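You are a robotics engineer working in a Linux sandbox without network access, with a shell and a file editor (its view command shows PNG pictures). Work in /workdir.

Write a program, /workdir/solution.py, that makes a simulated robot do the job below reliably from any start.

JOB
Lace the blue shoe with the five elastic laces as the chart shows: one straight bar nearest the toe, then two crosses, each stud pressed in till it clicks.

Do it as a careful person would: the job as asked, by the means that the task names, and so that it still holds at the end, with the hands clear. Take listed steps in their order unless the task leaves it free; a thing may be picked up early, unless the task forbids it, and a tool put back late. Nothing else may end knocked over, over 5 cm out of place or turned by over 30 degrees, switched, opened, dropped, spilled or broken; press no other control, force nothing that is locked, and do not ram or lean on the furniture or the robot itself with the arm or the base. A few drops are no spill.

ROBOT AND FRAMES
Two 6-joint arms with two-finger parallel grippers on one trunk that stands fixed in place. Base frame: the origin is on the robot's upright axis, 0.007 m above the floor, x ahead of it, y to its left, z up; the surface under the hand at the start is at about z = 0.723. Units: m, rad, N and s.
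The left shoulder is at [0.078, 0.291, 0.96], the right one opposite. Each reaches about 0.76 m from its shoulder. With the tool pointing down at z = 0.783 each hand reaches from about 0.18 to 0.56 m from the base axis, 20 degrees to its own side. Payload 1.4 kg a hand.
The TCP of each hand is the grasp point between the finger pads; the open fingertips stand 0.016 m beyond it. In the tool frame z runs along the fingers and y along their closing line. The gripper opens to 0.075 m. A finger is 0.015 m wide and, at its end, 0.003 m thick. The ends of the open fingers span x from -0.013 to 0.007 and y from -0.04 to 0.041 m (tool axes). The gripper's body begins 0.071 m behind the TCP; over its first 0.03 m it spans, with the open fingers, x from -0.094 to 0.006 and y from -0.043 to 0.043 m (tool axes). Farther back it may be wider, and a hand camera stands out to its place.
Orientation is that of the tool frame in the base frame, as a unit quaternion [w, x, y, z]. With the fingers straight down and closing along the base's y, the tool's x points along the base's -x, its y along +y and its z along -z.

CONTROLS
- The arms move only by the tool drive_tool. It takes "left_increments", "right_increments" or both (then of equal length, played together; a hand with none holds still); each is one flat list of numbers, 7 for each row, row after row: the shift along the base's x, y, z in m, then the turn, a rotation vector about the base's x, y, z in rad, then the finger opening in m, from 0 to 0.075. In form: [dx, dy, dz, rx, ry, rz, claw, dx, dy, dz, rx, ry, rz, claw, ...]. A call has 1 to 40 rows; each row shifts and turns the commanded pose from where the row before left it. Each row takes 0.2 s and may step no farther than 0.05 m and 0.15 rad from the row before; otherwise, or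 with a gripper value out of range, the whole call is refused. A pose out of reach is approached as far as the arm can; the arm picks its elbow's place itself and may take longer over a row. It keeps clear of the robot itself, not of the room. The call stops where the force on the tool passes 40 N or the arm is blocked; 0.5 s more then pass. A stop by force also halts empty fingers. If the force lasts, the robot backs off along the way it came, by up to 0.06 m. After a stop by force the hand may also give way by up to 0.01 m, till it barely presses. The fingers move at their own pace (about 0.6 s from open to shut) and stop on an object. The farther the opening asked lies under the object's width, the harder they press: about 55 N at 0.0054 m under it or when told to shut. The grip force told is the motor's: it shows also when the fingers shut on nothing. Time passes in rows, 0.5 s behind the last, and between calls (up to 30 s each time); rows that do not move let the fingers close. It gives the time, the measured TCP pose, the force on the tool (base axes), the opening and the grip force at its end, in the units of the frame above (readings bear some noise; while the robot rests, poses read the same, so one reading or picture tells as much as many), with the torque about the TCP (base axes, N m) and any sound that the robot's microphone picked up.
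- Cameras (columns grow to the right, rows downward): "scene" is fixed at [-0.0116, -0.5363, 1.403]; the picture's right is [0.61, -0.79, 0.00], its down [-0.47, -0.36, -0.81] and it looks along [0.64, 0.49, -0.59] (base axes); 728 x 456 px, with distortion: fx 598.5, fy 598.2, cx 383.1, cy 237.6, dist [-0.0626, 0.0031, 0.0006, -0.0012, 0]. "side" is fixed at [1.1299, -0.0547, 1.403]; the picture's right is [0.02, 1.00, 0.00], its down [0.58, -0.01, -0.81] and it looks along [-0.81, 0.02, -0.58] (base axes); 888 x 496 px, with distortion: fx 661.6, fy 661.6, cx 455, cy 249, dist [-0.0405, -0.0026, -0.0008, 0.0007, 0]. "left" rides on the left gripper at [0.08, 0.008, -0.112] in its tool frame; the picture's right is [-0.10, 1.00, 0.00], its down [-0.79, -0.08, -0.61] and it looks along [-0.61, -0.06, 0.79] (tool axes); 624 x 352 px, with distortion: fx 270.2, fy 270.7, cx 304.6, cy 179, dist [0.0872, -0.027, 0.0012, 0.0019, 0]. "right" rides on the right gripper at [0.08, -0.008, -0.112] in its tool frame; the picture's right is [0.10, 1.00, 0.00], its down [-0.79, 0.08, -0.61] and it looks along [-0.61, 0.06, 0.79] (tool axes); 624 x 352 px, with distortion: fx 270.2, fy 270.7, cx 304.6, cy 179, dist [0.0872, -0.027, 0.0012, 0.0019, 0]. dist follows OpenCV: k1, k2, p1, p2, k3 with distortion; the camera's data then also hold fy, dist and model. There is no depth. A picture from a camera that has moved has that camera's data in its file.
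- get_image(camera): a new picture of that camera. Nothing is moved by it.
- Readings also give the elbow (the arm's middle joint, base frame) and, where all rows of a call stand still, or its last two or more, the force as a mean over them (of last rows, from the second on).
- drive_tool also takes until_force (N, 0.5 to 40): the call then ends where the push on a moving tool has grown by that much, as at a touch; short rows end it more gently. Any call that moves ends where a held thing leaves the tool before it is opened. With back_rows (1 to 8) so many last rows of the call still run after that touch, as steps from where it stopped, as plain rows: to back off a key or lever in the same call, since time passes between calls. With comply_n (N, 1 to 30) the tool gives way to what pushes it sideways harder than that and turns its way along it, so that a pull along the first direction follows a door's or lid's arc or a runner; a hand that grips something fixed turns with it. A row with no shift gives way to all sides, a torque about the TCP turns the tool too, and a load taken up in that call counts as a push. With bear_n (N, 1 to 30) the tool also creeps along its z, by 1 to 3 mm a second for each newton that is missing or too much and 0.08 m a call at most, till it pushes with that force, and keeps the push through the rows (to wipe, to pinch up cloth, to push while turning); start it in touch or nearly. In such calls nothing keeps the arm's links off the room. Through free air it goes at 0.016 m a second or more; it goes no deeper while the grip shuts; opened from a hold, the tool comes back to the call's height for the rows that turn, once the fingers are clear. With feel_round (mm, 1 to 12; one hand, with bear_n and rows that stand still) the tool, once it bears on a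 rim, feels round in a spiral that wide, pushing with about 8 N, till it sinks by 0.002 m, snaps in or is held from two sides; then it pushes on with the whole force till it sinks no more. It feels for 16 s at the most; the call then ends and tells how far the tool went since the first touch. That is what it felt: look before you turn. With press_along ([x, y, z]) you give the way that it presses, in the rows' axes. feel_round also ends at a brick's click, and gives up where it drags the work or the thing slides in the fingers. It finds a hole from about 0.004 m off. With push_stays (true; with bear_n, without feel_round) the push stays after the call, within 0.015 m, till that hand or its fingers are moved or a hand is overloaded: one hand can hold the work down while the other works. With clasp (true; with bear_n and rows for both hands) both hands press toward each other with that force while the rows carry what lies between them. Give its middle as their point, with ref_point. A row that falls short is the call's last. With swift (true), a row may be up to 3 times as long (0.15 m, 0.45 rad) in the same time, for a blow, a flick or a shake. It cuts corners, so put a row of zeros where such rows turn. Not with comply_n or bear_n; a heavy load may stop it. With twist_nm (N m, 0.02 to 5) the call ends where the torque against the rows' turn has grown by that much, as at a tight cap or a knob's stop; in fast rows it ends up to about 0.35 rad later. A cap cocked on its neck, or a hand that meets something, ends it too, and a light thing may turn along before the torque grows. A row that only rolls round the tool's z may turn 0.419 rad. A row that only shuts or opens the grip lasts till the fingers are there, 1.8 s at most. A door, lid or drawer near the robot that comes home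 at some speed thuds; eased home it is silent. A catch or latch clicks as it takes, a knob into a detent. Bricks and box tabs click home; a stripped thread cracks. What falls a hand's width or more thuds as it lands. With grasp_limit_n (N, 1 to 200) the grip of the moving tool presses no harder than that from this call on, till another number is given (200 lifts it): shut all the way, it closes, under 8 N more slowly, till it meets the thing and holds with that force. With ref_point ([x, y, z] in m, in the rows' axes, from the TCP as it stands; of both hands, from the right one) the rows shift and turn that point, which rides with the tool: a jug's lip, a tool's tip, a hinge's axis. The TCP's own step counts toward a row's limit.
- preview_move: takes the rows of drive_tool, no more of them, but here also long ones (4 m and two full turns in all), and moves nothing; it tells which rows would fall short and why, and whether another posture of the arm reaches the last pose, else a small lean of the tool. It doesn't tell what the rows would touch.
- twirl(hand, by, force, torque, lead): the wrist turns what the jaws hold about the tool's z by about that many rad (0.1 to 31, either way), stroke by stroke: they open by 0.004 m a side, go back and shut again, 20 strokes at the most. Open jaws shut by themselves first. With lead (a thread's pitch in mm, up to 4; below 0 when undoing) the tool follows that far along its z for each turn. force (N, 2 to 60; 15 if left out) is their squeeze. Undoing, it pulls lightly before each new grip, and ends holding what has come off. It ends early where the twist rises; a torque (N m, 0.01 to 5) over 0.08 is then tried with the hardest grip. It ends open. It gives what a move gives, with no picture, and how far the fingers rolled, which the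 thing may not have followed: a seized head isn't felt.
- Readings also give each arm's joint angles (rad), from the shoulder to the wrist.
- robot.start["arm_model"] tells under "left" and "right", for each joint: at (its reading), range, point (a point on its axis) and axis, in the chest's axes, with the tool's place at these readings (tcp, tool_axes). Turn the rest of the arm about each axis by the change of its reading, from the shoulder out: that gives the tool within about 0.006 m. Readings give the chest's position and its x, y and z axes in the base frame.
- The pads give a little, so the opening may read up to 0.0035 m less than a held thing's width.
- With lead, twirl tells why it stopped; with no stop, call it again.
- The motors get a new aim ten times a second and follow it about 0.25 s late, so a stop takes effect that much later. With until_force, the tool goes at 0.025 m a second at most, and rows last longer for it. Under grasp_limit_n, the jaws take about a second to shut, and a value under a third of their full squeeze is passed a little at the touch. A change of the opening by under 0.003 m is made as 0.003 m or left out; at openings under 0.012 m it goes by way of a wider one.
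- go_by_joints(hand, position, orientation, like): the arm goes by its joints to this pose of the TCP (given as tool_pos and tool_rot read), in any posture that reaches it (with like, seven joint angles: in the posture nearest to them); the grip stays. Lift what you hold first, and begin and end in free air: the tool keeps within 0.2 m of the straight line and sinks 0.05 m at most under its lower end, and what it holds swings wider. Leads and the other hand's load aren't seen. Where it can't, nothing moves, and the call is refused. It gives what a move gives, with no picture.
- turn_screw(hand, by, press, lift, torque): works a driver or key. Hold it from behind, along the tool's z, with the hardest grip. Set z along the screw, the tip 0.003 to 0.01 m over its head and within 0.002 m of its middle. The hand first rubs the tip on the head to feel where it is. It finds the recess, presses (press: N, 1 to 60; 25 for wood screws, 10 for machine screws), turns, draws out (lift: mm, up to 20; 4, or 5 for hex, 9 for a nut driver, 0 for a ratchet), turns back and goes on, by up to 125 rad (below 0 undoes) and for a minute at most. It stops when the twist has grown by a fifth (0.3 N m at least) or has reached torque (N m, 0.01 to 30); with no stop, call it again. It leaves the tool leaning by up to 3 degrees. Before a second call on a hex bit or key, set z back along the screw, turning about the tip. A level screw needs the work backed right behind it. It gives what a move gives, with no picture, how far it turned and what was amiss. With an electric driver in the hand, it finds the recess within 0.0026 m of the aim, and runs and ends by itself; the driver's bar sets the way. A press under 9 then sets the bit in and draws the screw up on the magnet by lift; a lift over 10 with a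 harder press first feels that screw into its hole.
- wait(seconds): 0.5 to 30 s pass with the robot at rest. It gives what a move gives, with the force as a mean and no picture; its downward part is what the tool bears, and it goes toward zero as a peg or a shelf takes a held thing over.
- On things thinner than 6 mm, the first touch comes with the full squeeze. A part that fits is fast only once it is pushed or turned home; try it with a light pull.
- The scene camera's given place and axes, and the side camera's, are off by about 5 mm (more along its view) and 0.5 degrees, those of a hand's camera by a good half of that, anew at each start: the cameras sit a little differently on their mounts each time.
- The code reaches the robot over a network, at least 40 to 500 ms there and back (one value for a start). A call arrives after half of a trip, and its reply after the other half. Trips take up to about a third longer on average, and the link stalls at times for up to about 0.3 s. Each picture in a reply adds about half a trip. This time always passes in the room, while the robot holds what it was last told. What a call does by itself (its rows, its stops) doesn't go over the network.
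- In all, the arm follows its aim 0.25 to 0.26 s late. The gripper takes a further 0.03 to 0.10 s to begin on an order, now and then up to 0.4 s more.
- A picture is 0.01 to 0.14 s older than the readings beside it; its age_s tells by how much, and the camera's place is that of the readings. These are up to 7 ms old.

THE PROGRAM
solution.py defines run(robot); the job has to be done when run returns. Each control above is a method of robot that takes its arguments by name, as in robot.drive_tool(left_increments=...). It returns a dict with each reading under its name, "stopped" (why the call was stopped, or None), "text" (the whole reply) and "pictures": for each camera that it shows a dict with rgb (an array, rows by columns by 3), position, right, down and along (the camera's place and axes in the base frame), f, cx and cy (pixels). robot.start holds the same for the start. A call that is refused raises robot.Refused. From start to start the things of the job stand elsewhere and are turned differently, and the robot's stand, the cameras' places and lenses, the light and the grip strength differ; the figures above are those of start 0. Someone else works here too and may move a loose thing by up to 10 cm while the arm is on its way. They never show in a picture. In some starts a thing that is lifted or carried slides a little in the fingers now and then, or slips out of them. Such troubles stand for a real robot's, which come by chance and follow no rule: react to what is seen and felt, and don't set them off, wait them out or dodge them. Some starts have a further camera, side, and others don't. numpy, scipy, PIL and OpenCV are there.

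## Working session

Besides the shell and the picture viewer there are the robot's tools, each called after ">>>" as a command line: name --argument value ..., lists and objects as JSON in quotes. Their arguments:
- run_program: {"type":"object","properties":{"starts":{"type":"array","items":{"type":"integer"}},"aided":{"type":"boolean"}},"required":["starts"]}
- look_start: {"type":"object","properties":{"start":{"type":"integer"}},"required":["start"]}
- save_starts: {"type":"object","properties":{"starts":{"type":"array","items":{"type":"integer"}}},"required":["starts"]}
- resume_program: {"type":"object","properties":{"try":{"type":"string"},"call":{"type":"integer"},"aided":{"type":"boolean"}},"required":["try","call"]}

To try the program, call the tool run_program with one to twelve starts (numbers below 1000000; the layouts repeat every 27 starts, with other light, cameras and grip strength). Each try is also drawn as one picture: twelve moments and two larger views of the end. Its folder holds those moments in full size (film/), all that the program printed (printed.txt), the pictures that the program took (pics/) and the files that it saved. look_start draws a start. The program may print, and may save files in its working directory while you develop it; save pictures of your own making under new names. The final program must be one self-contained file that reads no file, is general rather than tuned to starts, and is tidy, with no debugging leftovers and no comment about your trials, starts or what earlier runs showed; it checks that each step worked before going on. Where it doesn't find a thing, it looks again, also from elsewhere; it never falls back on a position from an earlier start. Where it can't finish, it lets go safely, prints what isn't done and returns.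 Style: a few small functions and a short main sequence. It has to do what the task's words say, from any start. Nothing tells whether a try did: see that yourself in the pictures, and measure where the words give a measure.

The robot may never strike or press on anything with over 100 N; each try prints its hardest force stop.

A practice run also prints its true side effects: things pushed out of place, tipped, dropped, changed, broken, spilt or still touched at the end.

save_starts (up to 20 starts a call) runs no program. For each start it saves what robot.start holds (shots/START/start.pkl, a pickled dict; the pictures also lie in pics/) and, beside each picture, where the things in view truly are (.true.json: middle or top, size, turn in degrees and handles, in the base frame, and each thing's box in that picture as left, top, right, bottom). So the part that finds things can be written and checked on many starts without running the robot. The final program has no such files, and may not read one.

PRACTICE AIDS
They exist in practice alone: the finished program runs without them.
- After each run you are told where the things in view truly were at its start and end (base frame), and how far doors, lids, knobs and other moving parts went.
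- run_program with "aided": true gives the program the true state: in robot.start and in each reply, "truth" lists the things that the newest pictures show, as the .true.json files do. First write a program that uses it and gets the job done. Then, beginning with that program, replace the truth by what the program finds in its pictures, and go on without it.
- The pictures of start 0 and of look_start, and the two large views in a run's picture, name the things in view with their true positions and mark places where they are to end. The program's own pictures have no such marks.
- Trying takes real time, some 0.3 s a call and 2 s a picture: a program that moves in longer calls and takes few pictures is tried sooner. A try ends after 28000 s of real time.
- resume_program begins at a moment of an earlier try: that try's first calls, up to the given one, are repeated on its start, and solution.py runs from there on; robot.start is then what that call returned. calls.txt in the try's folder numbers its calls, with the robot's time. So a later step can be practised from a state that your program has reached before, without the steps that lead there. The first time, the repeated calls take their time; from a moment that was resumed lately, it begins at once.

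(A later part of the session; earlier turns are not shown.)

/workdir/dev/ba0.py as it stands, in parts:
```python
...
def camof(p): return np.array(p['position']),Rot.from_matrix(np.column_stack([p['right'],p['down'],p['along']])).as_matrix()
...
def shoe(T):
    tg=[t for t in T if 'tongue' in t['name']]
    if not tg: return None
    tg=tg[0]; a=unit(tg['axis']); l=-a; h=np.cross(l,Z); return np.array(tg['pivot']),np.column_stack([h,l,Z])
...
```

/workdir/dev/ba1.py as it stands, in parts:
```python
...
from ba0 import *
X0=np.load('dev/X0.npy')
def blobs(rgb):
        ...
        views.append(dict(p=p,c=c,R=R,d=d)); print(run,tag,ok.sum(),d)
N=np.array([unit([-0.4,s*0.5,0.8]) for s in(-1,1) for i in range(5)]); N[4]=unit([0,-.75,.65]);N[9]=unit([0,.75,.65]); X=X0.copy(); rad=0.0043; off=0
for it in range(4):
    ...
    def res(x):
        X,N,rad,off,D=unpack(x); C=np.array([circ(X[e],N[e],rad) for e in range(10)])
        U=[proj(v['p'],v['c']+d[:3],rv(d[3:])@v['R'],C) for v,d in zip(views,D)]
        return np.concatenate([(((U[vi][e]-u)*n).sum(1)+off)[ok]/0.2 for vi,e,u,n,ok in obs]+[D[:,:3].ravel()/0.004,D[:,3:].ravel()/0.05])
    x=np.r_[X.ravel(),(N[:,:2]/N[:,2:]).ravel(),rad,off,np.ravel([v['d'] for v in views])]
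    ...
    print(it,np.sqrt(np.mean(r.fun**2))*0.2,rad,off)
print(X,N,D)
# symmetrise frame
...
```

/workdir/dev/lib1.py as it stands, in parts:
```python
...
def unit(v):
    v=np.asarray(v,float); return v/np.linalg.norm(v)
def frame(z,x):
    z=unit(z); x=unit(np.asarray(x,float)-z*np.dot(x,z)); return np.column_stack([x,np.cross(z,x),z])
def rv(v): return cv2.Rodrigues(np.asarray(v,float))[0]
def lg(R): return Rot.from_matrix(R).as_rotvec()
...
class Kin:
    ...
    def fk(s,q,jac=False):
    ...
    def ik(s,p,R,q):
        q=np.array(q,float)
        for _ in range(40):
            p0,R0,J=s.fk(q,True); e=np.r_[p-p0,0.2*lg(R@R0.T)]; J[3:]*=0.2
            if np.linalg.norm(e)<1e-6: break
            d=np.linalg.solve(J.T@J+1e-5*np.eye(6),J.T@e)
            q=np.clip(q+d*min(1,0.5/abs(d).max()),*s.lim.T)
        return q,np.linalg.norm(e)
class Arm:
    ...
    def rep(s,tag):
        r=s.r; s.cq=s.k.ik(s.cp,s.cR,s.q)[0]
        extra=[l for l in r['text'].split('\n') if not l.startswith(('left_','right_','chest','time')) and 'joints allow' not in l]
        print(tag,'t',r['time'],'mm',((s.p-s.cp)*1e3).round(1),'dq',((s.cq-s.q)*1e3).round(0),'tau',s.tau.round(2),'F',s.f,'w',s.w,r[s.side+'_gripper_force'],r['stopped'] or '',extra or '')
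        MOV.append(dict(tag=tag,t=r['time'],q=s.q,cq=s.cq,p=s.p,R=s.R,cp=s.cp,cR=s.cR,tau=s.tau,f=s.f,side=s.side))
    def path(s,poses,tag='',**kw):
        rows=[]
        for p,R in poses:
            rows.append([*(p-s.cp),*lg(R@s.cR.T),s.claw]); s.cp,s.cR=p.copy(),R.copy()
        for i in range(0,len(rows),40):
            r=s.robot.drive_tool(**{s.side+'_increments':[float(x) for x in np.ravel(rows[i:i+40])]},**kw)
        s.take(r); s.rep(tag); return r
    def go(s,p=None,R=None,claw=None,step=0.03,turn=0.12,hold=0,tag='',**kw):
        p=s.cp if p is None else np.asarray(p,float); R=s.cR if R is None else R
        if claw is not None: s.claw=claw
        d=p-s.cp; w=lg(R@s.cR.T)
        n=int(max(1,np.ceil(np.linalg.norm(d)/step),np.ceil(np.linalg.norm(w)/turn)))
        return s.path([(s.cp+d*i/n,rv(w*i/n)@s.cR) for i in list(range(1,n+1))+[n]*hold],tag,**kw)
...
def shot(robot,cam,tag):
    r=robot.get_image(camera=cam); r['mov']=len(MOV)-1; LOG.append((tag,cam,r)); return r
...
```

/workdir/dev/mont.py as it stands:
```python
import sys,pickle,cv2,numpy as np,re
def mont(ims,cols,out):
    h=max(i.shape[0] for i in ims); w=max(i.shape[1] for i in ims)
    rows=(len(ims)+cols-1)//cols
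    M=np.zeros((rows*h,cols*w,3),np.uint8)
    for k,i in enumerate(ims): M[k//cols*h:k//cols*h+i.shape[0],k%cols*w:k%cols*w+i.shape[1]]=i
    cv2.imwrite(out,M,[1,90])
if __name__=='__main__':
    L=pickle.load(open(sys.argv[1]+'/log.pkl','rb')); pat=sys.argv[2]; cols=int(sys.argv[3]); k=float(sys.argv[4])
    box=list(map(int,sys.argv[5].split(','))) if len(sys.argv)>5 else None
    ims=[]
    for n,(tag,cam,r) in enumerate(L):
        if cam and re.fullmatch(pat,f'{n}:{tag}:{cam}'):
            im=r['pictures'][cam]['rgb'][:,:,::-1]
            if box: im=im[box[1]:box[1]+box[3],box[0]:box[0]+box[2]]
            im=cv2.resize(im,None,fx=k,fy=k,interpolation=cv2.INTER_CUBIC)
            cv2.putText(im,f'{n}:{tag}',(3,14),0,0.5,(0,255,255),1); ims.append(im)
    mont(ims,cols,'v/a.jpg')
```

```bash
cd /workdir; python3 - <<'E'
s=open('dev/ba1.py').read()
s=s.replace("+[D[:,:3].ravel()/0.004,D[:,3:].ravel()/0.05])","+[D[:,:3].ravel()/0.004,D[:,3:].ravel()/0.05,(X[:5]*[1,-1,1]-X[5:]).ravel()/0.00002,(N[:5]*[1,-1,1]-N[5:]).ravel()/0.002])")
s=s.replace("N=np.array([unit([-0.4,s*0.5,0.8]) for s in(-1,1) for i in range(5)]); N[4]=unit([0,-.75,.65]);N[9]=unit([0,.75,.65]); X=X0.copy(); rad=0.0043; off=0",
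"N=np.array([unit([a,s*b,c]) for s in(-1,1) for a,b,c in [(-.39,.12,.91),(-.45,.19,.87),(-.46,.29,.84),(-.36,.48,.8),(-.2,.7,.65)]]); X=X0.copy(); rad=0.0044; off=0")
s=s.replace("X0=np.load('dev/X0.npy')","X0=np.array([(a,s*b,c) for s in(-1,1) for a,b,c in [(.008,.0217,.012),(.0238,.0216,.0197),(.0395,.0213,.0275),(.0552,.0204,.0352),(.072,.0215,.037)]])")
s=s.replace("print(X,N,D)","")
open('dev/ba1.py','w').write(s)
E
python3 dev/ba1.py runs/004_start7 runs/005_start7 | tail -14
```

```text
0 0.20763048479065543 0.004363573093955773 0.10731198031673005
1 0.20588683049303738 0.00436650551532002 0.09804698711804911
2 0.2059313582073918 0.004370779950889568 0.09432423809083378
3 0.2056992583495032 0.004370145685737178 0.0936749941676745
[[  8.1294 -21.5898  12.7007  -0.3965  -0.1133   0.911   24.3516]
 [ 23.8488 -21.5102  20.2752  -0.4551  -0.1795   0.8722  29.2868]
 [ 39.4051 -21.1543  28.1493  -0.4707  -0.2792   0.8369  33.1807]
 [ 55.0438 -20.3204  35.8436  -0.3732  -0.4723   0.7985  37.011 ]
 [ 72.0271 -21.7476  37.6948  -0.2756  -0.6686   0.6907  46.3138]
 [  8.1038  21.6738  12.7034  -0.3961   0.1148   0.911   24.3533]
 [ 23.838   21.5348  20.2702  -0.4546   0.1815   0.872   29.308 ]
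 [ 39.4176  21.163   28.1548  -0.4701   0.2809   0.8367  33.2042]
 [ 55.0465  20.2772  35.846   -0.3714   0.4741   0.7983  37.029 ]
 [ 72.0483  21.6733  37.6892  -0.2755   0.6696   0.6897  46.3915]]
```

```bash
cd /workdir; cat > /tmp/a.py <<'E'
import sys; sys.path.insert(0,'dev')
from ba0 import *
M=pickle.load(open('runs/005_start7/mov.pkl','rb')); st=pickle.load(open('shots/7/start.pkl','rb')); k=Kin(st,'right')
E=np.array([np.r_[k.fk(m['q'])[0]-m['p'],lg(k.fk(m['q'])[1]@m['R'].T)] for m in M])*1e3
print(E.mean(0),E.std(0)); print(E[-6:])
L=pickle.load(open('runs/005_start7/log.pkl','rb'))
for tag,cam,r in L:
    m=M[r['mov']]; c,R=camof(r['pictures'][cam]); print(m['R'].T@(c-m['p']),lg(m['R'].T@R))
for s in (0,1,2,3):
    st=pickle.load(open(f'shots/{s}/start.pkl','rb'))
    for side in ('left','right'):
        c,R=camof(st['pictures'][side]); T=Rot.from_quat(st[side+'_tool_rot'],scalar_first=True).as_matrix()
        print(side,T.T@(c-st[side+'_tool_pos']),lg(T.T@R),st['pictures'][side]['cx'],st['pictures'][side]['dist'],Kin(st,side).fk(np.array([0,0,1.57,1.57,1.5708,0]))[0])
E
python3 /tmp/a.py
```

```text
[-0.013  -0.0328 -0.1751 -0.3462  0.0186  0.174 ] [0.2726 0.2575 0.2186 0.9356 1.3783 1.4031]
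[[ 0.073  -0.0933  0.0042  0.5324 -0.9367  0.5619]
 [ 0.2003  0.3089 -0.4491 -0.664  -0.6784 -1.2536]
 [ 0.7856  0.05    0.2208 -1.2525 -0.8561  2.6163]
 [-0.4887  0.1435 -0.7076  1.7604  1.8892  0.5718]
 [ 0.0412  0.1694 -0.3801  1.6184  0.57    0.4788]
 [ 0.1964 -0.1919  0.2325 -1.6616 -2.1497 -0.1134]]
[ 0.0815 -0.0074 -0.1127] [-0.5341 -0.4827  1.4147]
[ 0.0814 -0.007  -0.1126] [-0.5345 -0.4845  1.4146]
[ 0.0811 -0.0071 -0.1129] [-0.5309 -0.4845  1.4155]
[ 0.0813 -0.0073 -0.1129] [-0.5318 -0.4854  1.4154]
[ 0.0813 -0.0073 -0.1127] [-0.5329 -0.4841  1.4167]
[ 0.0813 -0.0078 -0.1127] [-0.5367 -0.4839  1.4137]
left [ 0.0798  0.0076 -0.1106] [-0.4965 -0.5479  1.6018] 304.6 [ 0.0872 -0.027   0.0012  0.0019  0.    ] [0.2812 0.2997 1.0437]
right [ 0.0814 -0.0075 -0.113 ] [-0.5333 -0.4833  1.4143] 304.6 [ 0.0872 -0.027   0.0012  0.0019  0.    ] [ 0.2812 -0.3004  1.0437]
left [ 0.0799  0.0072 -0.1108] [-0.4961 -0.545   1.6008] 304.6 [ 0.0872 -0.027   0.0012  0.0019  0.    ] [0.2813 0.2999 1.0438]
right [ 0.0813 -0.0074 -0.1131] [-0.5318 -0.4821  1.4166] 304.6 [ 0.0872 -0.027   0.0012  0.0019  0.    ] [ 0.2812 -0.3001  1.0438]
left [ 0.0798  0.0076 -0.1106] [-0.4966 -0.5475  1.6017] 304.6 [ 0.0872 -0.027   0.0012  0.0019  0.    ] [0.2814 0.2999 1.0439]
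right [ 0.0813 -0.0072 -0.113 ] [-0.5339 -0.4835  1.4161] 304.6 [ 0.0872 -0.027   0.0012  0.0019  0.    ] [ 0.2813 -0.3001  1.0439]
left [ 0.08    0.0077 -0.1107] [-0.4957 -0.5492  1.6004] 304.6 [ 0.0872 -0.027   0.0012  0.0019  0.    ] [0.2813 0.3001 1.0436]
right [ 0.0812 -0.0074 -0.113 ] [-0.5342 -0.4856  1.4154] 304.6 [ 0.0872 -0.027   0.0012  0.0019  0.    ] [ 0.2813 -0.2999  1.0437]
```

```bash
cd /workdir; cat > dev/lib2.py <<'E'
from scipy.optimize import least_squares
from scipy.ndimage import map_coordinates
class Cam:
    def __init__(s,p):
        s.d=p; s.rgb=p['rgb']; s.c=np.array(p['position']); s.R=Rot.from_matrix(np.column_stack([p['right'],p['down'],p['along']])).as_matrix()
    def proj(s,X):
        p=s.d; Y=(X-s.c)@s.R; x=Y[...,0]/Y[...,2]; y=Y[...,1]/Y[...,2]; k1,k2,p1,p2,k3=p['dist']; r=np.minimum(x*x+y*y,3); g=1+r*(k1+r*(k2+r*k3))
        return np.stack([p['f']*(x*g+2*p1*x*y+p2*(r+2*x*x))+p['cx'],p['fy']*(y*g+p1*(r+2*y*y)+2*p2*x*y)+p['cy']],-1)
class Arm2(Arm):
    def __init__(s,robot,side):
        Arm.__init__(s,robot,side)
        s.up=np.array([6,20,17,14,17,12])*1e-3; s.dn=-np.array([7,25,20,16,17,11])*1e-3
    def take(s,r):
        Arm.take(s,r)
        p,R,J=s.k.fk(s.q,True); J=J[:3]; s.q=s.q+J.T@np.linalg.solve(J@J.T+0.03*np.eye(3),s.p-p); s.p,s.R=s.k.fk(s.q)
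    def joints(s,qs,tag='',**kw):
        poses=[]; last=(s.cp,s.cR); lq=s.cq
        for q in qs:
            p,R=s.k.fk(q); n=int(max(1,np.ceil(np.linalg.norm(p-last[0])/0.045),np.ceil(np.linalg.norm(lg(R@last[1].T))/0.14)))
            poses+=[s.k.fk(lq+(q-lq)*i/n) for i in range(1,n+1)]; last=poses[-1]; lq=q
        return s.path(poses,tag,**kw)
    def move(s,p=None,R=None,claw=None,step=0.03,turn=0.11,hold=1,fine=0,tag='',**kw):
        p=s.p if p is None else np.asarray(p,float); R=s.R if R is None else R
        if claw is not None: s.claw=claw
        for it in range(1+fine):
            d=p-s.p; w=lg(R@s.R.T)
            if it and np.linalg.norm(d)<0.0006 and np.linalg.norm(w)<0.015: break
            n=int(max(1,np.ceil(np.linalg.norm(d)/step),np.ceil(np.linalg.norm(w)/turn)))
            q0=q=s.q; lead=s.cq-s.q; qs=[]
            for i in range(1,n+1):
                q2,e=s.k.ik(s.p+d*i/n,rv(w*i/n)@s.R,q); assert e<1e-3,'reach'
                lead=np.where(q2-q>0.0008/n,s.up,np.where(q2-q<-0.0008/n,s.dn,lead)); q=q2
                qs.append(np.clip(q+lead,s.k.lim[:,0]+0.01,s.k.lim[:,1]-0.01))
            r=s.joints(qs+[qs[-1]]*hold,tag,**kw)
            got=s.cq-s.q
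            s.up=np.where(s.q-q0>0.002,0.6*s.up+0.4*got,np.where((q-s.q>0.0008),np.maximum(s.up,got*0.6+0.4*s.up),s.up))
            s.dn=np.where(s.q-q0<-0.002,0.6*s.dn+0.4*got,np.where((q-s.q<-0.0008),np.minimum(s.dn,got*0.6+0.4*s.dn),s.dn))
            print('    want',((q-q0)*1e3).round(0),'miss',((s.q-q)*1e3).round(0),((s.p-p)*1e3).round(1))
        return r
def orange(rgb):
    f=rgb.astype(np.float32); return (f[...,0]>70)&(f[...,2]<0.45*f[...,0])&(f[...,1]<0.68*f[...,0])&(f[...,1]>0.25*f[...,0])
def studfix(cam,st):
    m=orange(cam.rgb).astype(np.uint8); D=cv2.distanceTransform(m,cv2.DIST_L2,5); D=cv2.GaussianBlur(D,(0,0),1.5)
    U=cam.proj(st); r=0.006*cam.d['f']/((st-cam.c)@cam.R[:,2])
    B=np.argwhere((D==cv2.dilate(D,np.ones((13,13))))&(D>0.55*r.min()))[:,::-1].astype(float)
    best=max(((np.exp(-np.linalg.norm(U[:,None]+b-u-B,axis=2).min(1)**2/60).sum()-np.linalg.norm(b-u)*0.03,tuple(b-u)) for b in B for u in U))
    Dm=np.linalg.norm(U[:,None]+best[1]-B,axis=2); ok=Dm.min(1)<12; u=B[Dm.argmin(1)]; m0=st.mean(0)
    f=lambda d:(st-cam.c)@rv(d[3:]).T+cam.c+d[:3]
    d=least_squares(lambda d:np.r_[(cam.proj(f(d))-u)[ok].ravel()/0.7,d[:3]/0.006,d[3:]/0.05],np.zeros(6),loss='soft_l1').x
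    print('studfix',ok.sum(),d); return f(d),rv(d[3:])
def studs(r):
    return [t for t in r['truth'] if 'stud' in t['name']]
def show(r,near,rad=0.08):
    for t in r['truth']:
        if 'centre' in t and np.linalg.norm(np.subtract(t['centre'],near))<rad and t['centre'][2]>0.76: print('   T',t['name'][-4:],t['centre'],t.get('yaw'),t.get('tilt'),t.get('corners',''))
E
cat > dev/e3.py <<'E'
def main(robot):
    a=Arm2(robot,'right'); b=Arm2(robot,'left')
    print(robot.preview_move(right_increments=[0,0,0.01,0,0,0,0.075])['text'])
    st=np.array([t['centre'] for t in studs(robot.start)])+Z*0.003
    i=np.argmin(np.linalg.norm(st[:,:2]-[0.06,-0.3],axis=1)); s=st[i]
    j=np.argmin(abs(np.linalg.norm(st-s,axis=1)-0.062)); d=unit(st[j]-s)
    R=frame(-Z,-d); s=st[j]
    Rb=frame([0.3,-0.3,-0.8],[-1,1,0]); b.move(s+Z*0.03-Rb@[-0.61,-0.06,0.79]*0.1+[-0.03,0.05,0.03],Rb,tag='left')
    a.move(s+Z*0.1-d*0.05,R,tag='over')
    r=shot(robot,'right','h0'); S,Q=studfix(Cam(r['pictures']['right']),st)
    a.move(S[j]+Z*0.045,Q@R,tag='over',fine=2)
    r=shot(robot,'right','h1'); S,Q=studfix(Cam(r['pictures']['right']),st)
    a.move(S[j]+Q@Z*0.028,Q@R,claw=0.035,tag='over',fine=2)
    r=shot(robot,'right','h2'); S,Q=studfix(Cam(r['pictures']['right']),st)
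    a.move(S[j]+Q@Z*0.014,Q@R,tag='down',fine=3,step=0.004)
    for c in ('right','left'): shot(robot,c,'h3')
    a.go(claw=0,tag='shut')
    for c in ('right','left'): shot(robot,c,'h4')
    for dz in (0.015,0.02,0.02,0.03):
        a.move(a.p+Z*dz-d*dz*0.4,tag='lift',step=0.005)
        for c in ('right','left'): r=shot(robot,c,'lift')
        show(r,a.p)
    for c in ('scene','side'): r=shot(robot,c,'lift'); show(r,a.p)
E
cat dev/lib1.py dev/lib2.py dev/e3.py > solution.py
```

```text
(no output)
```

>>> run_program --starts '[7]' --aided true

```text
start 7: the program crashed; ended at 3 s after 2 calls; force stops 0; side effects: none; picture: runs/006_start7/film.png
truly, at the start (base frame, m): orange elastic lace middle [0.585, -0.032, 0.756]; lace stud middle [0.554, -0.028, 0.756], turned -98.0 degrees; lace stud middle [0.616, -0.037, 0.756], turned 82.0 degrees; orange elastic lace middle [0.579, -0.074, 0.756]; lace stud middle [0.548, -0.069, 0.756], turned -98.0 degrees; lace stud middle [0.61, -0.078, 0.756], turned 82.0 degrees; orange elastic lace middle [0.573, -0.115, 0.756]; lace stud middle [0.542, -0.111, 0.756], turned -98.0 degrees; lace stud middle [0.604, -0.12, 0.756], turned 82.0 degrees; orange elastic lace middle [0.567, -0.157, 0.756]; lace stud middle [0.536, -0.152, 0.756], turned -98.0 degrees; lace stud middle [0.598, -0.161, 0.756], turned 82.0 degrees; orange elastic lace middle [0.561, -0.199, 0.756]; lace stud middle [0.53, -0.194, 0.756], turned -98.0 degrees; lace stud middle [0.592, -0.203, 0.756], turned 82.0 degrees; blue shoe tongue middle [0.456, -0.444, 0.84], turned to -6.5 degrees (shut -43.0, open 0.0)
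truly, at the end (base frame, m): orange elastic lace middle [0.585, -0.032, 0.756]; lace stud middle [0.554, -0.028, 0.756], turned -98.0 degrees; lace stud middle [0.616, -0.037, 0.756], turned 82.0 degrees; orange elastic lace middle [0.579, -0.074, 0.756]; lace stud middle [0.548, -0.069, 0.756], turned -98.0 degrees; lace stud middle [0.61, -0.078, 0.756], turned 82.0 degrees; orange elastic lace middle [0.573, -0.115, 0.756]; lace stud middle [0.542, -0.111, 0.756], turned -98.0 degrees; lace stud middle [0.604, -0.12, 0.756], turned 82.0 degrees; orange elastic lace middle [0.567, -0.157, 0.756]; lace stud middle [0.536, -0.152, 0.756], turned -98.0 degrees; lace stud middle [0.598, -0.161, 0.756], turned 82.0 degrees; orange elastic lace middle [0.561, -0.199, 0.756]; lace stud middle [0.53, -0.194, 0.756], turned -98.0 degrees; lace stud middle [0.592, -0.203, 0.756], turned 82.0 degrees; lace holder middle [0.573, -0.115, 0.746], turned -98.0 degrees
truly, parts that move: blue shoe tongue turns from -43 (shut) to 0 (open) degrees: -6.5 at the start, -6.5 to -6.5 on the way, -6.5 at the end
right hand would fall short: row 1 (row 1: joint 4 at its end (1 is at the shoulder); short by 0.005 m and 0.0 rad; no clear posture reaches the last pose from here; it does with the tool turned by [0.262, 0.0, 0.0] rad about the base axes)
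left t 3.3 mm [-1.1 -1.   1.7] dq [ -5.  17. -27.  16. -13. -11.] tau [0.03 1.51 2.26 2.23 0.06 0.12] F [-7.3  6.  -1. ] w 0.075 0.0  
    want [ -68.  849. -839. -488.  -47. -832.] miss [-2.  3.  7. -2. -4. -0.] [-0.8  1.1 -4.1]
Traceback (most recent call last):
  File "solution.py", line 71, in run
    try: main(robot)
         ~~~~^^^^^^^
  File "solution.py", line 136, in main
    a.move(s+Z*0.1-d*0.05,R,tag='over')
    ~~~~~~^^^^^^^^^^^^^^^^^^^^^^^^^^^^^
  File "solution.py", line 103, in move
    q2,e=s.k.ik(s.p+d*i/n,rv(w*i/n)@s.R,q); assert e<1e-3,'reach'
                                                   ^^^^^^
AssertionError: reach
```

```bash
cd /workdir; sed 's/ mm .* dq/ dq/; s/ tau \[.*\] w/ w/; s/  */ /g' runs/006_start7/printed.txt | cut -c1-200 | head -36; python3 dev/mont.py runs/006_start7 '.*' 4 1 80,20,480,320
```

```text
right hand would fall short: row 1 (row 1: joint 4 at its end (1 is at the shoulder); short by 0.005 m and 0.0 rad; no clear posture reaches the last pose from here; it does with the tool turned by [0
left t 3.3 dq [ -5. 17. -27. 16. -13. -11.] w 0.075 0.0 
 want [ -68. 849. -839. -488. -47. -832.] miss [-2. 3. 7. -2. -4. -0.] [-0.8 1.1 -4.1]
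Traceback (most recent call last):
 File "solution.py", line 71, in run
 try: main(robot)
 ~~~~^^^^^^^
 File "solution.py", line 136, in main
 a.move(s+Z*0.1-d*0.05,R,tag='over')
 ~~~~~~^^^^^^^^^^^^^^^^^^^^^^^^^^^^^
 File "solution.py", line 103, in move
 q2,e=s.k.ik(s.p+d*i/n,rv(w*i/n)@s.R,q); assert e<1e-3,'reach'
 ^^^^^^
AssertionError: reachTraceback (most recent call last):
  File "/workdir/dev/mont.py", line 18, in <module>
    mont(ims,cols,'v/a.jpg')
    ~~~~^^^^^^^^^^^^^^^^^^^^
  File "/workdir/dev/mont.py", line 3, in mont
    h=max(i.shape[0] for i in ims); w=max(i.shape[1] for i in ims)
ValueError: max() iterable argument is empty
```

View /workdir/v/a.jpg

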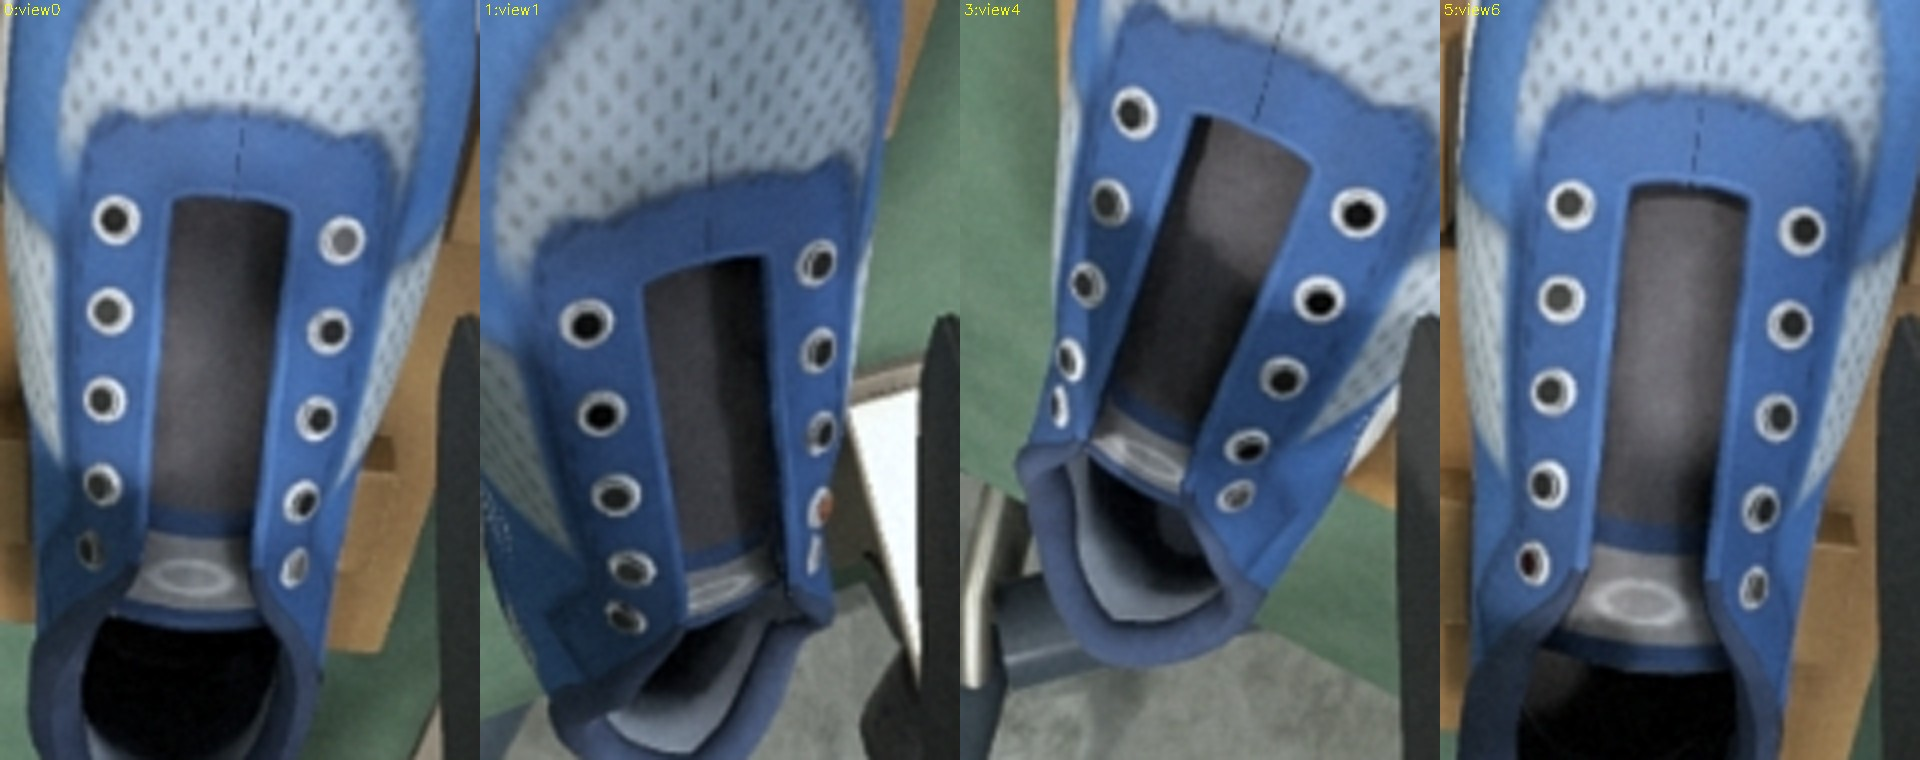

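```bash
cd /workdir; cat > /tmp/a.py <<'E'
import sys; sys.path.insert(0,'dev')
from ba0 import *
for s in range(27):
    seen={}
    for f in glob.glob(f'shots/{s}/pics/*.true.json'):
        for t in json.load(open(f))['things']: seen[(t['name'],tuple(t['centre']))]=t
    st=np.array(sorted([k[1] for k,t in seen.items() if 'stud' in k[0] and t['yaw']<0],key=lambda p:p[1])); yaw=[t['yaw'] for k,t in seen.items() if 'stud' in k[0] and t['yaw']<0][0]+90
    dl=st[:,:2]-[0.06,0.3]; dr=st[:,:2]-[0.06,-0.3]
    sh=shoe(list(seen.values())); o=''
    if sh: v=sh[0][:2]-[0.06,-0.3]; o=f'shoe r {np.linalg.norm(v):.3f} az {np.degrees(np.arctan2(v[1],v[0])):.0f} yaw {np.degrees(np.arctan2(sh[1][1,0],sh[1][0,0])):.0f}'
    print(s,'L',np.linalg.norm(dl,axis=1)[[0,2,4]].round(2),(yaw-np.degrees(np.arctan2(dl[:,1],dl[:,0])))[[0,4]].round(0),'R',np.linalg.norm(dr,axis=1)[[0,2,4]].round(2),(yaw-np.degrees(np.arctan2(dr[:,1],dr[:,0])))[[0,4]].round(0),o)
E
python3 /tmp/a.py
python3 - <<'E'
s=open('/workdir/dev/lib2.py').read()
s=s.replace("q2,e=s.k.ik(s.p+d*i/n,rv(w*i/n)@s.R,q); assert e<1e-3,'reach'","q2,e=s.k.ik(s.p+d*i/n,rv(w*i/n)@s.R,q); assert e<1e-3 or i<n,'reach'")
open('/workdir/dev/lib2.py','w').write(s)
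s=open('/workdir/dev/e3.py').read()
s=s.replace("R=frame(-Z,-d); s=st[j]","R=frame(-Z+0.3*d,-d); j=i").replace("a.move(s+Z*0.1-d*0.05,R","a.move(s+Z*0.08-d*0.07,R").replace("Q@Z*","-Q@R[:,2]*").replace("S[j]+Z*0.045","S[j]-R[:,2]*0.045").replace("-d*dz*0.4","")
open('/workdir/dev/e3.py','w').write(s)
E
cat dev/lib1.py dev/lib2.py dev/e3.py > solution.py
```

```text
0 L [0.56 0.51 0.48] [37. 20.] R [0.52 0.57 0.62] [-31. -44.] 
1 L [0.58 0.57 0.57] [10. -6.] R [0.57 0.64 0.71] [-53. -61.] shoe r 0.391 az -4 yaw -5
2 L [0.52 0.55 0.58] [-11. -27.] R [0.64 0.73 0.81] [-71. -75.] shoe r 0.388 az 18 yaw -15
3 L [0.68 0.64 0.61] [31. 17.] R [0.54 0.58 0.63] [-27. -41.] shoe r 0.350 az -12 yaw -14
4 L [0.63 0.58 0.53] [41. 28.] R [0.52 0.55 0.6 ] [-21. -36.] shoe r 0.338 az -26 yaw -22
5 L [0.57 0.51 0.45] [51. 37.] R [0.62 0.64 0.67] [ -9. -24.] shoe r 0.433 az -3 yaw -11
6 L [0.6  0.56 0.54] [29. 13.] R [0.56 0.61 0.67] [-34. -46.] shoe r 0.447 az -2 yaw 3
7 L [0.68 0.63 0.59] [38. 26.] R [0.48 0.52 0.56] [-21. -37.] shoe r 0.367 az -21 yaw -11
8 L [0.54 0.5  0.48] [29. 11.] R [0.59 0.64 0.7 ] [-35. -47.] 
9 L [0.61 0.58 0.56] [27. 11.] R [0.5  0.55 0.61] [-38. -50.] shoe r 0.381 az -14 yaw -20
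10 L [0.59 0.54 0.5 ] [38. 22.] R [0.6  0.64 0.69] [-23. -36.] shoe r 0.401 az -4 yaw 2
11 L [0.54 0.51 0.49] [28. 10.] R [0.6  0.65 0.71] [-35. -46.] 
12 L [0.59 0.58 0.59] [10. -6.] R [0.58 0.65 0.72] [-52. -60.] shoe r 0.376 az -10 yaw -12
13 L [0.63 0.61 0.61] [14. -1.] R [0.61 0.67 0.74] [-44. -53.] shoe r 0.410 az -8 yaw -13
14 L [0.58 0.58 0.59] [  3. -14.] R [0.54 0.61 0.69] [-62. -69.] shoe r 0.368 az -9 yaw -9
15 L [0.61 0.58 0.56] [26. 11.] R [0.48 0.54 0.6 ] [-39. -51.] shoe r 0.346 az -14 yaw -9
16 L [0.6  0.56 0.53] [32. 16.] R [0.52 0.57 0.63] [-33. -46.] shoe r 0.381 az -16 yaw -17
17 L [0.58 0.55 0.53] [25.  8.] R [0.58 0.64 0.7 ] [-38. -49.] shoe r 0.389 az -3 yaw -3
18 L [0.49 0.45 0.42] [32. 12.] R [0.63 0.67 0.73] [-32. -43.] 
19 L [0.57 0.55 0.53] [20.  3.] R [0.51 0.57 0.64] [-47. -57.] shoe r 0.381 az -10 yaw -16
20 L [0.66 0.6  0.56] [42. 29.] R [0.49 0.52 0.56] [-19. -36.] shoe r 0.358 az -10 yaw -12
21 L [0.52 0.51 0.51] [15. -4.] R [0.57 0.64 0.71] [-52. -60.] 
22 L [0.63 0.58 0.54] [36. 21.] R [0.57 0.61 0.66] [-24. -38.] shoe r 0.377 az -4 yaw -5
23 L [0.62 0.57 0.53] [38. 24.] R [0.56 0.6  0.65] [-23. -37.] shoe r 0.416 az -6 yaw -1
24 L [0.58 0.53 0.49] [40. 25.] R [0.54 0.58 0.63] [-24. -38.] shoe r 0.426 az 4 yaw 2
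25 L [0.59 0.54 0.5 ] [40. 25.] R [0.55 0.59 0.63] [-23. -37.] 
26 L [0.59 0.58 0.58] [12. -4.] R [0.56 0.62 0.69] [-51. -59.] shoe r 0.345 az -15 yaw -18
```

>>> run_program --starts '[7]' --aided true

```text
start 7: the program ran to its end; ended at 43 s after 35 calls; force stops 1, the hardest at 40 N; side effects: none; picture: runs/007_start7/film.png
truly, at the start (base frame, m): orange elastic lace middle [0.585, -0.032, 0.756]; lace stud middle [0.554, -0.028, 0.756], turned -98.0 degrees; lace stud middle [0.616, -0.037, 0.756], turned 82.0 degrees; orange elastic lace middle [0.579, -0.074, 0.756]; lace stud middle [0.548, -0.069, 0.756], turned -98.0 degrees; lace stud middle [0.61, -0.078, 0.756], turned 82.0 degrees; orange elastic lace middle [0.573, -0.115, 0.756]; lace stud middle [0.542, -0.111, 0.756], turned -98.0 degrees; lace stud middle [0.604, -0.12, 0.756], turned 82.0 degrees; orange elastic lace middle [0.567, -0.157, 0.756]; lace stud middle [0.536, -0.152, 0.756], turned -98.0 degrees; lace stud middle [0.598, -0.161, 0.756], turned 82.0 degrees; orange elastic lace middle [0.561, -0.199, 0.756]; lace stud middle [0.53, -0.194, 0.756], turned -98.0 degrees; lace stud middle [0.592, -0.203, 0.756], turned 82.0 degrees; blue shoe tongue middle [0.456, -0.444, 0.84], turned to -6.5 degrees (shut -43.0, open 0.0)
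truly, at the end (base frame, m): orange elastic lace middle [0.585, -0.032, 0.756]; lace stud middle [0.555, -0.027, 0.756], turned -98.0 degrees; lace stud middle [0.616, -0.036, 0.756], turned 81.0 degrees; orange elastic lace middle [0.579, -0.073, 0.756]; lace stud middle [0.548, -0.069, 0.756], turned -98.0 degrees; lace stud middle [0.61, -0.078, 0.756], turned 81.0 degrees; orange elastic lace middle [0.573, -0.115, 0.756]; lace stud middle [0.542, -0.111, 0.756], turned -98.0 degrees; lace stud middle [0.604, -0.119, 0.756], turned 81.0 degrees; orange elastic lace middle [0.567, -0.157, 0.756]; lace stud middle [0.536, -0.152, 0.756], turned -98.0 degrees; lace stud middle [0.597, -0.161, 0.756], turned 81.0 degrees; orange elastic lace middle [0.561, -0.198, 0.756]; lace stud middle [0.53, -0.194, 0.756], turned -98.0 degrees; lace stud middle [0.591, -0.203, 0.756], turned 81.0 degrees; lace holder middle [0.573, -0.115, 0.746], turned -99.0 degrees
truly, parts that move: blue shoe tongue turns from -43 (shut) to 0 (open) degrees: -6.5 at the start, -6.5 to -6.5 on the way, -6.5 at the end
[-101.  252. -195. -336.  378.  125.] tau [-0.11  1.04  2.6   2.    0.05 -0.07] F [-8.1 -2.   1.5] w 0.035 0.0  ['stops so far: 1, the hardest at 40 N']
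    want [  -5.  106. -113.   -2.   27.   -2.] miss [  4.  15.  36. 242.  -8. -29.] [-73.2 -13.4  -6.8]
down t 23.6 mm [-105.5   87.4   73.6] dq [ -92.  311. -213. -371.  368.  161.] tau [ 0.26 -0.7  -0.41 -0.01 -0.14 -0.02] F [0.2 0.5 1.6] w 0.035 0.1  ['stops so far: 1, the hardest at 40 N']
    want [  -4.  -15.  -36. -242.    8.   29.] miss [ -7. -50.  40.  -9.   6.  -4.] [-1.  -4.8 13.4]
down t 25.7 mm [-100.4   77.9   77.5] dq [-102.  233. -139. -334.  351.  166.] tau [-0.26  0.59  2.47  2.2   0.18 -0.18] F [-8.2 -3.9  2.8] w 0.0352 0.2  ['stops so far: 1, the hardest at 40 N']
    want [  7.  50. -40.   9.  -6.   4.] miss [ 108.   58.  -58.  143. -151.   -7.] [-46.5  64.7  -8.6]
down t 30.9 mm [-111.    89.6   53.1] dq [ -92.  247. -148. -410.  381.  162.] tau [ 0.07 -0.52 -2.55 -2.22 -0.06  0.12] F [ 9.4  2.1 -2. ] w 0.035 0.0  ['stops so far: 1, the hardest at 40 N']
    want [-108.  -58.   58. -143.  151.    7.] miss [ -8. -85.   8.  33. -10.   1.] [ 4.5 -1.  36.7]
shut t 32.5 mm [-110.8   89.6   53.1] dq [ -92.  247. -148. -409.  381.  162.] tau [-0.19 -0.86 -2.55 -2.05  0.01  0.04] F [ 8.7  1.3 -1. ] w 0.0 39.5  ['stops so far: 1, the hardest at 40 N']
lift t 34.7 mm [-113.    87.5   47.3] dq [ -92.  210. -124. -396.  381.  162.] tau [ 0.08  1.28  0.89  0.15 -0.09 -0.03] F [-0.9 -0.1 -2.8] w 0.0 39.7  ['stops so far: 1, the hardest at 40 N']
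    want [ -0. -21. -25.  45.  -0.   0.] miss [ -0. -14. -50. 148.   0.  -0.] [-18.4  -3.8  17.6]
lift t 37.1 mm [-111.5   86.8   47.6] dq [ -91.  178.  -80. -410.  381.  162.] tau [ 0.21  1.44  1.03  0.19 -0.09 -0.03] F [-1.3  0.1 -3.2] w 0.0 38.7  ['stops so far: 1, the hardest at 40 N']
    want [ -0. -18. -48.  66.  -0.   0.] miss [ -0.  23. -74. 103.   0.   0.] [-6.6 -1.5  8.5]
lift t 39.6 mm [-108.3   87.3   57.4] dq [ -91.  168.  -30. -431.  381.  161.] tau [ 0.13  1.48  1.98  1.36 -0.07 -0.12] F [-5.9 -1.1 -2.7] w 0.0 39.4  ['stops so far: 1, the hardest at 40 N']
    want [ -0.  -8. -66.  73.  -0.   0.] miss [ -0.  20. -95.  82.   0.   1.] [ 1.6  0.3 15. ]
lift t 42.3 mm [-106.4   87.2   72.7] dq [ -90.  177.    5. -436.  381.  161.] tau [ 0.73  1.85  3.18  3.03 -0.22 -0.16] F [-12.9  -1.2  -3.7] w 0.0 39.4  ['stops so far: 1, the hardest at 40 N']
    want [  -0.   21. -158.  137.   -0.    0.] miss [ -2.  30. -91.  55.  -0.   0.] [ 3.4 -0.   8.9]
```

```bash
cd /workdir; sed 's/ mm .* dq/ dq/; s/ tau \[.*\] w/ w/; s/  */ /g' runs/007_start7/printed.txt | cut -c1-200 | head -30; python3 dev/mont.py runs/007_start7 '.*' 4 1 80,20,480,320
```

```text
right hand would fall short: row 1 (row 1: joint 4 at its end (1 is at the shoulder); short by 0.005 m and 0.0 rad; no clear posture reaches the last pose from here; it does with the tool turned by [0
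left t 2.8 dq [ -6. 18. -12. -24. -15. -14.] w 0.075 0.0 
 want [ 0. 513. -209. -783. -15. -772.] miss [-1. 2. -8. 8. -2. 3.] [ 0.4 -0.1 1. ]
over t 5.5 dq [ -41. 75. -9. -164. 114. 44.] w 0.075 0.1 
 want [-122. 502. 86. -856. 136. 16.] miss [ 34. -55. -11. 148. -97. -32.] [-34.6 19.1 22. ]
studfix 8 [ 0.0138 -0.0094 0.005 0.0228 0.089 0.0074]
over t 7.4 dq [ -94. 127. -10. -256. 246. 102.] w 0.075 0.3 
 want [-106. 378. -346. -40. 36. -35.] miss [ 73. -85. -10. 270. -190. -91.] [-65.8 44.7 45.7]
over t 9.2 dq [-121. 146. -11. -415. 367. 169.] w 0.075 0.1 stopped in row 5 (right hand): the force on the tool passed its limit at 40 N (the readings are from after the stop) (hand on the other arm)
 want [ -73. 85. 10. -270. 190. 91.] miss [ 71. -70. -5. 231. -197. -96.] [-60.1 46.6 37.7]
over t 10.9 dq [ -97. 194. -68. -415. 384. 166.] w 0.075 0.0 ['stops so far: 1, the hardest at 40 N']
 want [ -71. 70. 5. -231. 197. 96.] miss [ 4. -90. 51. 138. -96. -35.] [-40.1 8. 28.6]
studfix 7 [ 0.0064 -0.0105 0.0012 0.0412 0.064 0.0182]
over t 12.6 dq [ -99. 264. -106. -413. 384. 164.] w 0.035 0.1 ['stops so far: 1, the hardest at 40 N']
 want [ -11. 106. -35. -200. 80. 21.] miss [ 4. -106. 59. 81. -57. -19.] [-24.5 5.7 32.2]
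over t 13.9 dq [ -98. 284. -147. -393. 386. 160.] w 0.035 0.1 ['stops so far: 1, the hardest at 40 N']
 want [ -4. 106. -59. -81. 57. 19.] miss [ 2. -62. 65. 29. -36. -7.] [-19.8 2.6 12. ]
over t 15.0 dq [ -97. 298. -185. -387. 381. 159.] w 0.035 0.1 ['stops so far: 1, the hardest at 40 N']
 want [ -2. 62. -65. -29. 36. 7.] miss [ 0. -51. 63. 11. -17. -3.] [-15.8 -0.5 7.6]
studfix 8 [ 0.0072 -0.0096 0.0023 0.0282 0.0758 0.0157]
down t 18.1 dq [-101. 252. -195. -336. 378. 125.] w 0.035 0.0 ['stops so far: 1, the hardest at 40 N']
 want [ -5. 106. -113. -2. 27. -2.] miss [ 4. 15. 36. 242. -8. -29.] [-73.2 -13.4 -6.8]
down t 23.6 dq [ -92. 311. -213. -371. 368. 161.] w 0.035 0.1 ['stops so far: 1, the hardest at 40 N']
 want [ -4. -15. -36. -242. 8. 29.] miss [ -7. -50. 40. -9. 6. -4.] [-1. -4.8 13.4]
down t 25.7 dq [-102. 233. -139. -334. 351. 166.] w 0.0352 0.2 ['stops so far: 1, the hardest at 40 N']
 want [ 7. 50. -40. 9. -6. 4.] miss [ 108. 58. -58. 143. -151. -7.] [-46.5 64.7 -8.6]
down t 30.9 dq [ -92. 247. -148. -410. 381. 162.] w 0.035 0.0 ['stops so far: 1, the hardest at 40 N']
 want [-108. -58. 58. -143. 151. 7.] miss [ -8. -85. 8. 33. -10. 1.] [ 4.5 -1. 36.7]
shut t 32.5 dq [ -92. 247. -148. -409. 381. 162.] w 0.0 39.5 ['stops so far: 1, the hardest at 40 N']
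lift t 34.7 dq [ -92. 210. -124. -396. 381. 162.] w 0.0 39.7 ['stops so far: 1, the hardest at 40 N']
```

```bash
cd /workdir; python3 - <<'E'
s=open('/workdir/dev/lib2.py').read()
s=s.replace("got=s.cq-s.q","got=s.cq-s.q; assert abs(got).max()<0.1 and not r['stopped'],'blocked'")
s=s.replace("            print('    want'","            if fine: print('    want'")
open('/workdir/dev/lib2.py','w').write(s)
s=open('/workdir/dev/lib1.py').read()
s=s.replace("'mm',((s.p-s.cp)*1e3).round(1),","").replace("'tau',s.tau.round(2),","")
open('/workdir/dev/lib1.py','w').write(s)
s=open('/workdir/dev/e3.py').read()
s='\n'.join(l for l in s.split('\n') if 'Rb' not in l and 'preview' not in l).replace("('right','left')","('right','scene')")
open('/workdir/dev/e3.py','w').write(s)
E
cat dev/lib1.py dev/lib2.py dev/e3.py > solution.py
```

```text
(no output)
```

>>> run_program --starts '[7]' --aided true

```text
start 7: the program ran to its end; ended at 28 s after 33 calls; force stops 0; side effects: elastic a is still touched; picture: runs/008_start7/film.png
truly, at the start (base frame, m): orange elastic lace middle [0.585, -0.032, 0.756]; lace stud middle [0.554, -0.028, 0.756], turned -98.0 degrees; lace stud middle [0.616, -0.037, 0.756], turned 82.0 degrees; orange elastic lace middle [0.579, -0.074, 0.756]; lace stud middle [0.548, -0.069, 0.756], turned -98.0 degrees; lace stud middle [0.61, -0.078, 0.756], turned 82.0 degrees; orange elastic lace middle [0.573, -0.115, 0.756]; lace stud middle [0.542, -0.111, 0.756], turned -98.0 degrees; lace stud middle [0.604, -0.12, 0.756], turned 82.0 degrees; orange elastic lace middle [0.567, -0.157, 0.756]; lace stud middle [0.536, -0.152, 0.756], turned -98.0 degrees; lace stud middle [0.598, -0.161, 0.756], turned 82.0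 degrees; orange elastic lace middle [0.561, -0.199, 0.756]; lace stud middle [0.53, -0.194, 0.756], turned -98.0 degrees; lace stud middle [0.592, -0.203, 0.756], turned 82.0 degrees; blue shoe tongue middle [0.456, -0.444, 0.84], turned to -6.5 degrees (shut -43.0, open 0.0)
truly, at the end (base frame, m): orange elastic lace middle [0.585, -0.032, 0.756]; lace stud middle [0.555, -0.027, 0.756], turned -98.0 degrees; lace stud middle [0.616, -0.036, 0.756], turned 82.0 degrees; orange elastic lace middle [0.579, -0.073, 0.756]; lace stud middle [0.549, -0.069, 0.756], turned -98.0 degrees; lace stud middle [0.61, -0.078, 0.756], turned 82.0 degrees; orange elastic lace middle [0.573, -0.115, 0.756]; lace stud middle [0.543, -0.11, 0.756], turned -98.0 degrees; lace stud middle [0.604, -0.119, 0.756], turned 82.0 degrees; orange elastic lace middle [0.567, -0.156, 0.756]; lace stud middle [0.537, -0.152, 0.756], turned -98.0 degrees; lace stud middle [0.598, -0.161, 0.756], turned 82.0 degrees; orange elastic lace middle [0.538, -0.197, 0.808]; lace stud middle [0.524, -0.195, 0.829], turned -99.0 degrees; lace stud middle [0.539, -0.197, 0.778], turned 81.0 degrees; lace holder middle [0.573, -0.115, 0.746], turned -98.0 degrees
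truly, parts that move: blue shoe tongue turns from -43 (shut) to 0 (open) degrees: -6.5 at the start, -6.5 to -6.5 on the way, -6.5 at the end
 [-0.4  0.7  0.6]
over t 10.1 dq [ -2. -26.  12. -13. -11.   9.] F [ 6.2  1.4 -1.3] w 0.035 0.1  
    want [-2. -1.  5. -6. -2.  2.] miss [-1.  1. -3. -3. -2.  1.] [1.7 0.2 0.5]
studfix 9 [ 0.0073 -0.0097 -0.005   0.0255  0.047   0.0295]
down t 12.2 dq [ -8.  31.  11. -21. -18. -18.] F [-1.9  1.1  4.6] w 0.035 0.0  
    want [ -7.  31.   9. -51. -14. -10.] miss [ 5. -9. -0.  6.  5.  7.] [0.1 1.9 3.9]
down t 13.5 dq [ -9.  34.  11. -23. -16. -10.] F [-1.4  0.7  4.4] w 0.035 0.0  
    want [-5.  9.  0. -6. -5. -7.] miss [ 5. -8. -0.  6.  1. -4.] [-0.1  1.9  3.8]
down t 14.8 dq [-10.  39.  11. -25. -13.  12.] F [1.2 1.  7.1] w 0.035 0.0  
    want [-5.  8.  0. -6. -1.  4.] miss [ 3. -9.  0.  4. -2. -2.] [0.  1.8 3.8]
down t 16.0 dq [-12.  43.  10. -27.  12.  13.] F [-3.1  0.8  6.9] w 0.035 0.1  
    want [-3.  9. -0. -4.  2.  2.] miss [ 3. -8.  0.  4.  3. -2.] [0.3 0.9 3.4]
shut t 17.6 dq [ -9.  43.  10. -23.   7.  10.] F [-1.9 -0.2  7.5] w 0.0101 50.9  
lift t 19.7 dq [ -6. -34. -20.  17.   9.  10.] F [-0.2  1.3 -3.9] w 0.0101 51.1  
   T lace [0.559, -0.198, 0.761] None None [[0.585, -0.202, 0.758], [0.585, -0.202, 0.758], [0.532, -0.195, 0.765], [0.532, -0.195, 0.765]]
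   T stud [0.529, -0.194, 0.765] -99.0 0 
lift t 22.0 dq [ -6. -33. -21.  15.   9.  10.] F [ 0.8  0.6 -3.6] w 0.0101 51.1  
   T lace [0.556, -0.199, 0.775] None None [[0.58, -0.202, 0.762], [0.58, -0.202, 0.762], [0.531, -0.195, 0.783], [0.531, -0.195, 0.783]]
   T stud [0.527, -0.195, 0.783] -99.0 1 
lift t 24.4 dq [ -6. -26. -35.  24.   9.  10.] F [ 0.   0.6 -3.4] w 0.0101 50.5  
   T lace [0.549, -0.198, 0.785] None None [[0.565, -0.2, 0.763], [0.565, -0.2, 0.763], [0.529, -0.196, 0.801], [0.529, -0.196, 0.801]]
   T stud [0.525, -0.195, 0.801] -99.0 1 
lift t 27.1 dq [ -6. -36. -18.  11.   9.  10.] F [ 0.2 -0.4 -3. ] w 0.0101 51.1  
   T lace [0.538, -0.197, 0.808] None None [[0.54, -0.198, 0.796], [0.54, -0.198, 0.791], [0.528, -0.196, 0.829], [0.528, -0.196, 0.829]]
   T stud [0.524, -0.195, 0.829] -99.0 1 
   T stud [0.539, -0.197, 0.778] 81.0 97 
   T lace [0.538, -0.197, 0.808] None None [[0.54, -0.198, 0.796], [0.54, -0.198, 0.791], [0.528, -0.196, 0.829], [0.528, -0.196, 0.829]]
   T stud [0.524, -0.195, 0.829] -99.0 1 
   T stud [0.539, -0.197, 0.778] 81.0 97 
   T lace [0.538, -0.197, 0.808] None None [[0.54, -0.198, 0.796], [0.54, -0.198, 0.791], [0.528, -0.196, 0.829], [0.528, -0.196, 0.829]]
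   T stud [0.524, -0.195, 0.829] -99.0 1 
   T stud [0.539, -0.197, 0.778] 81.0 97
```

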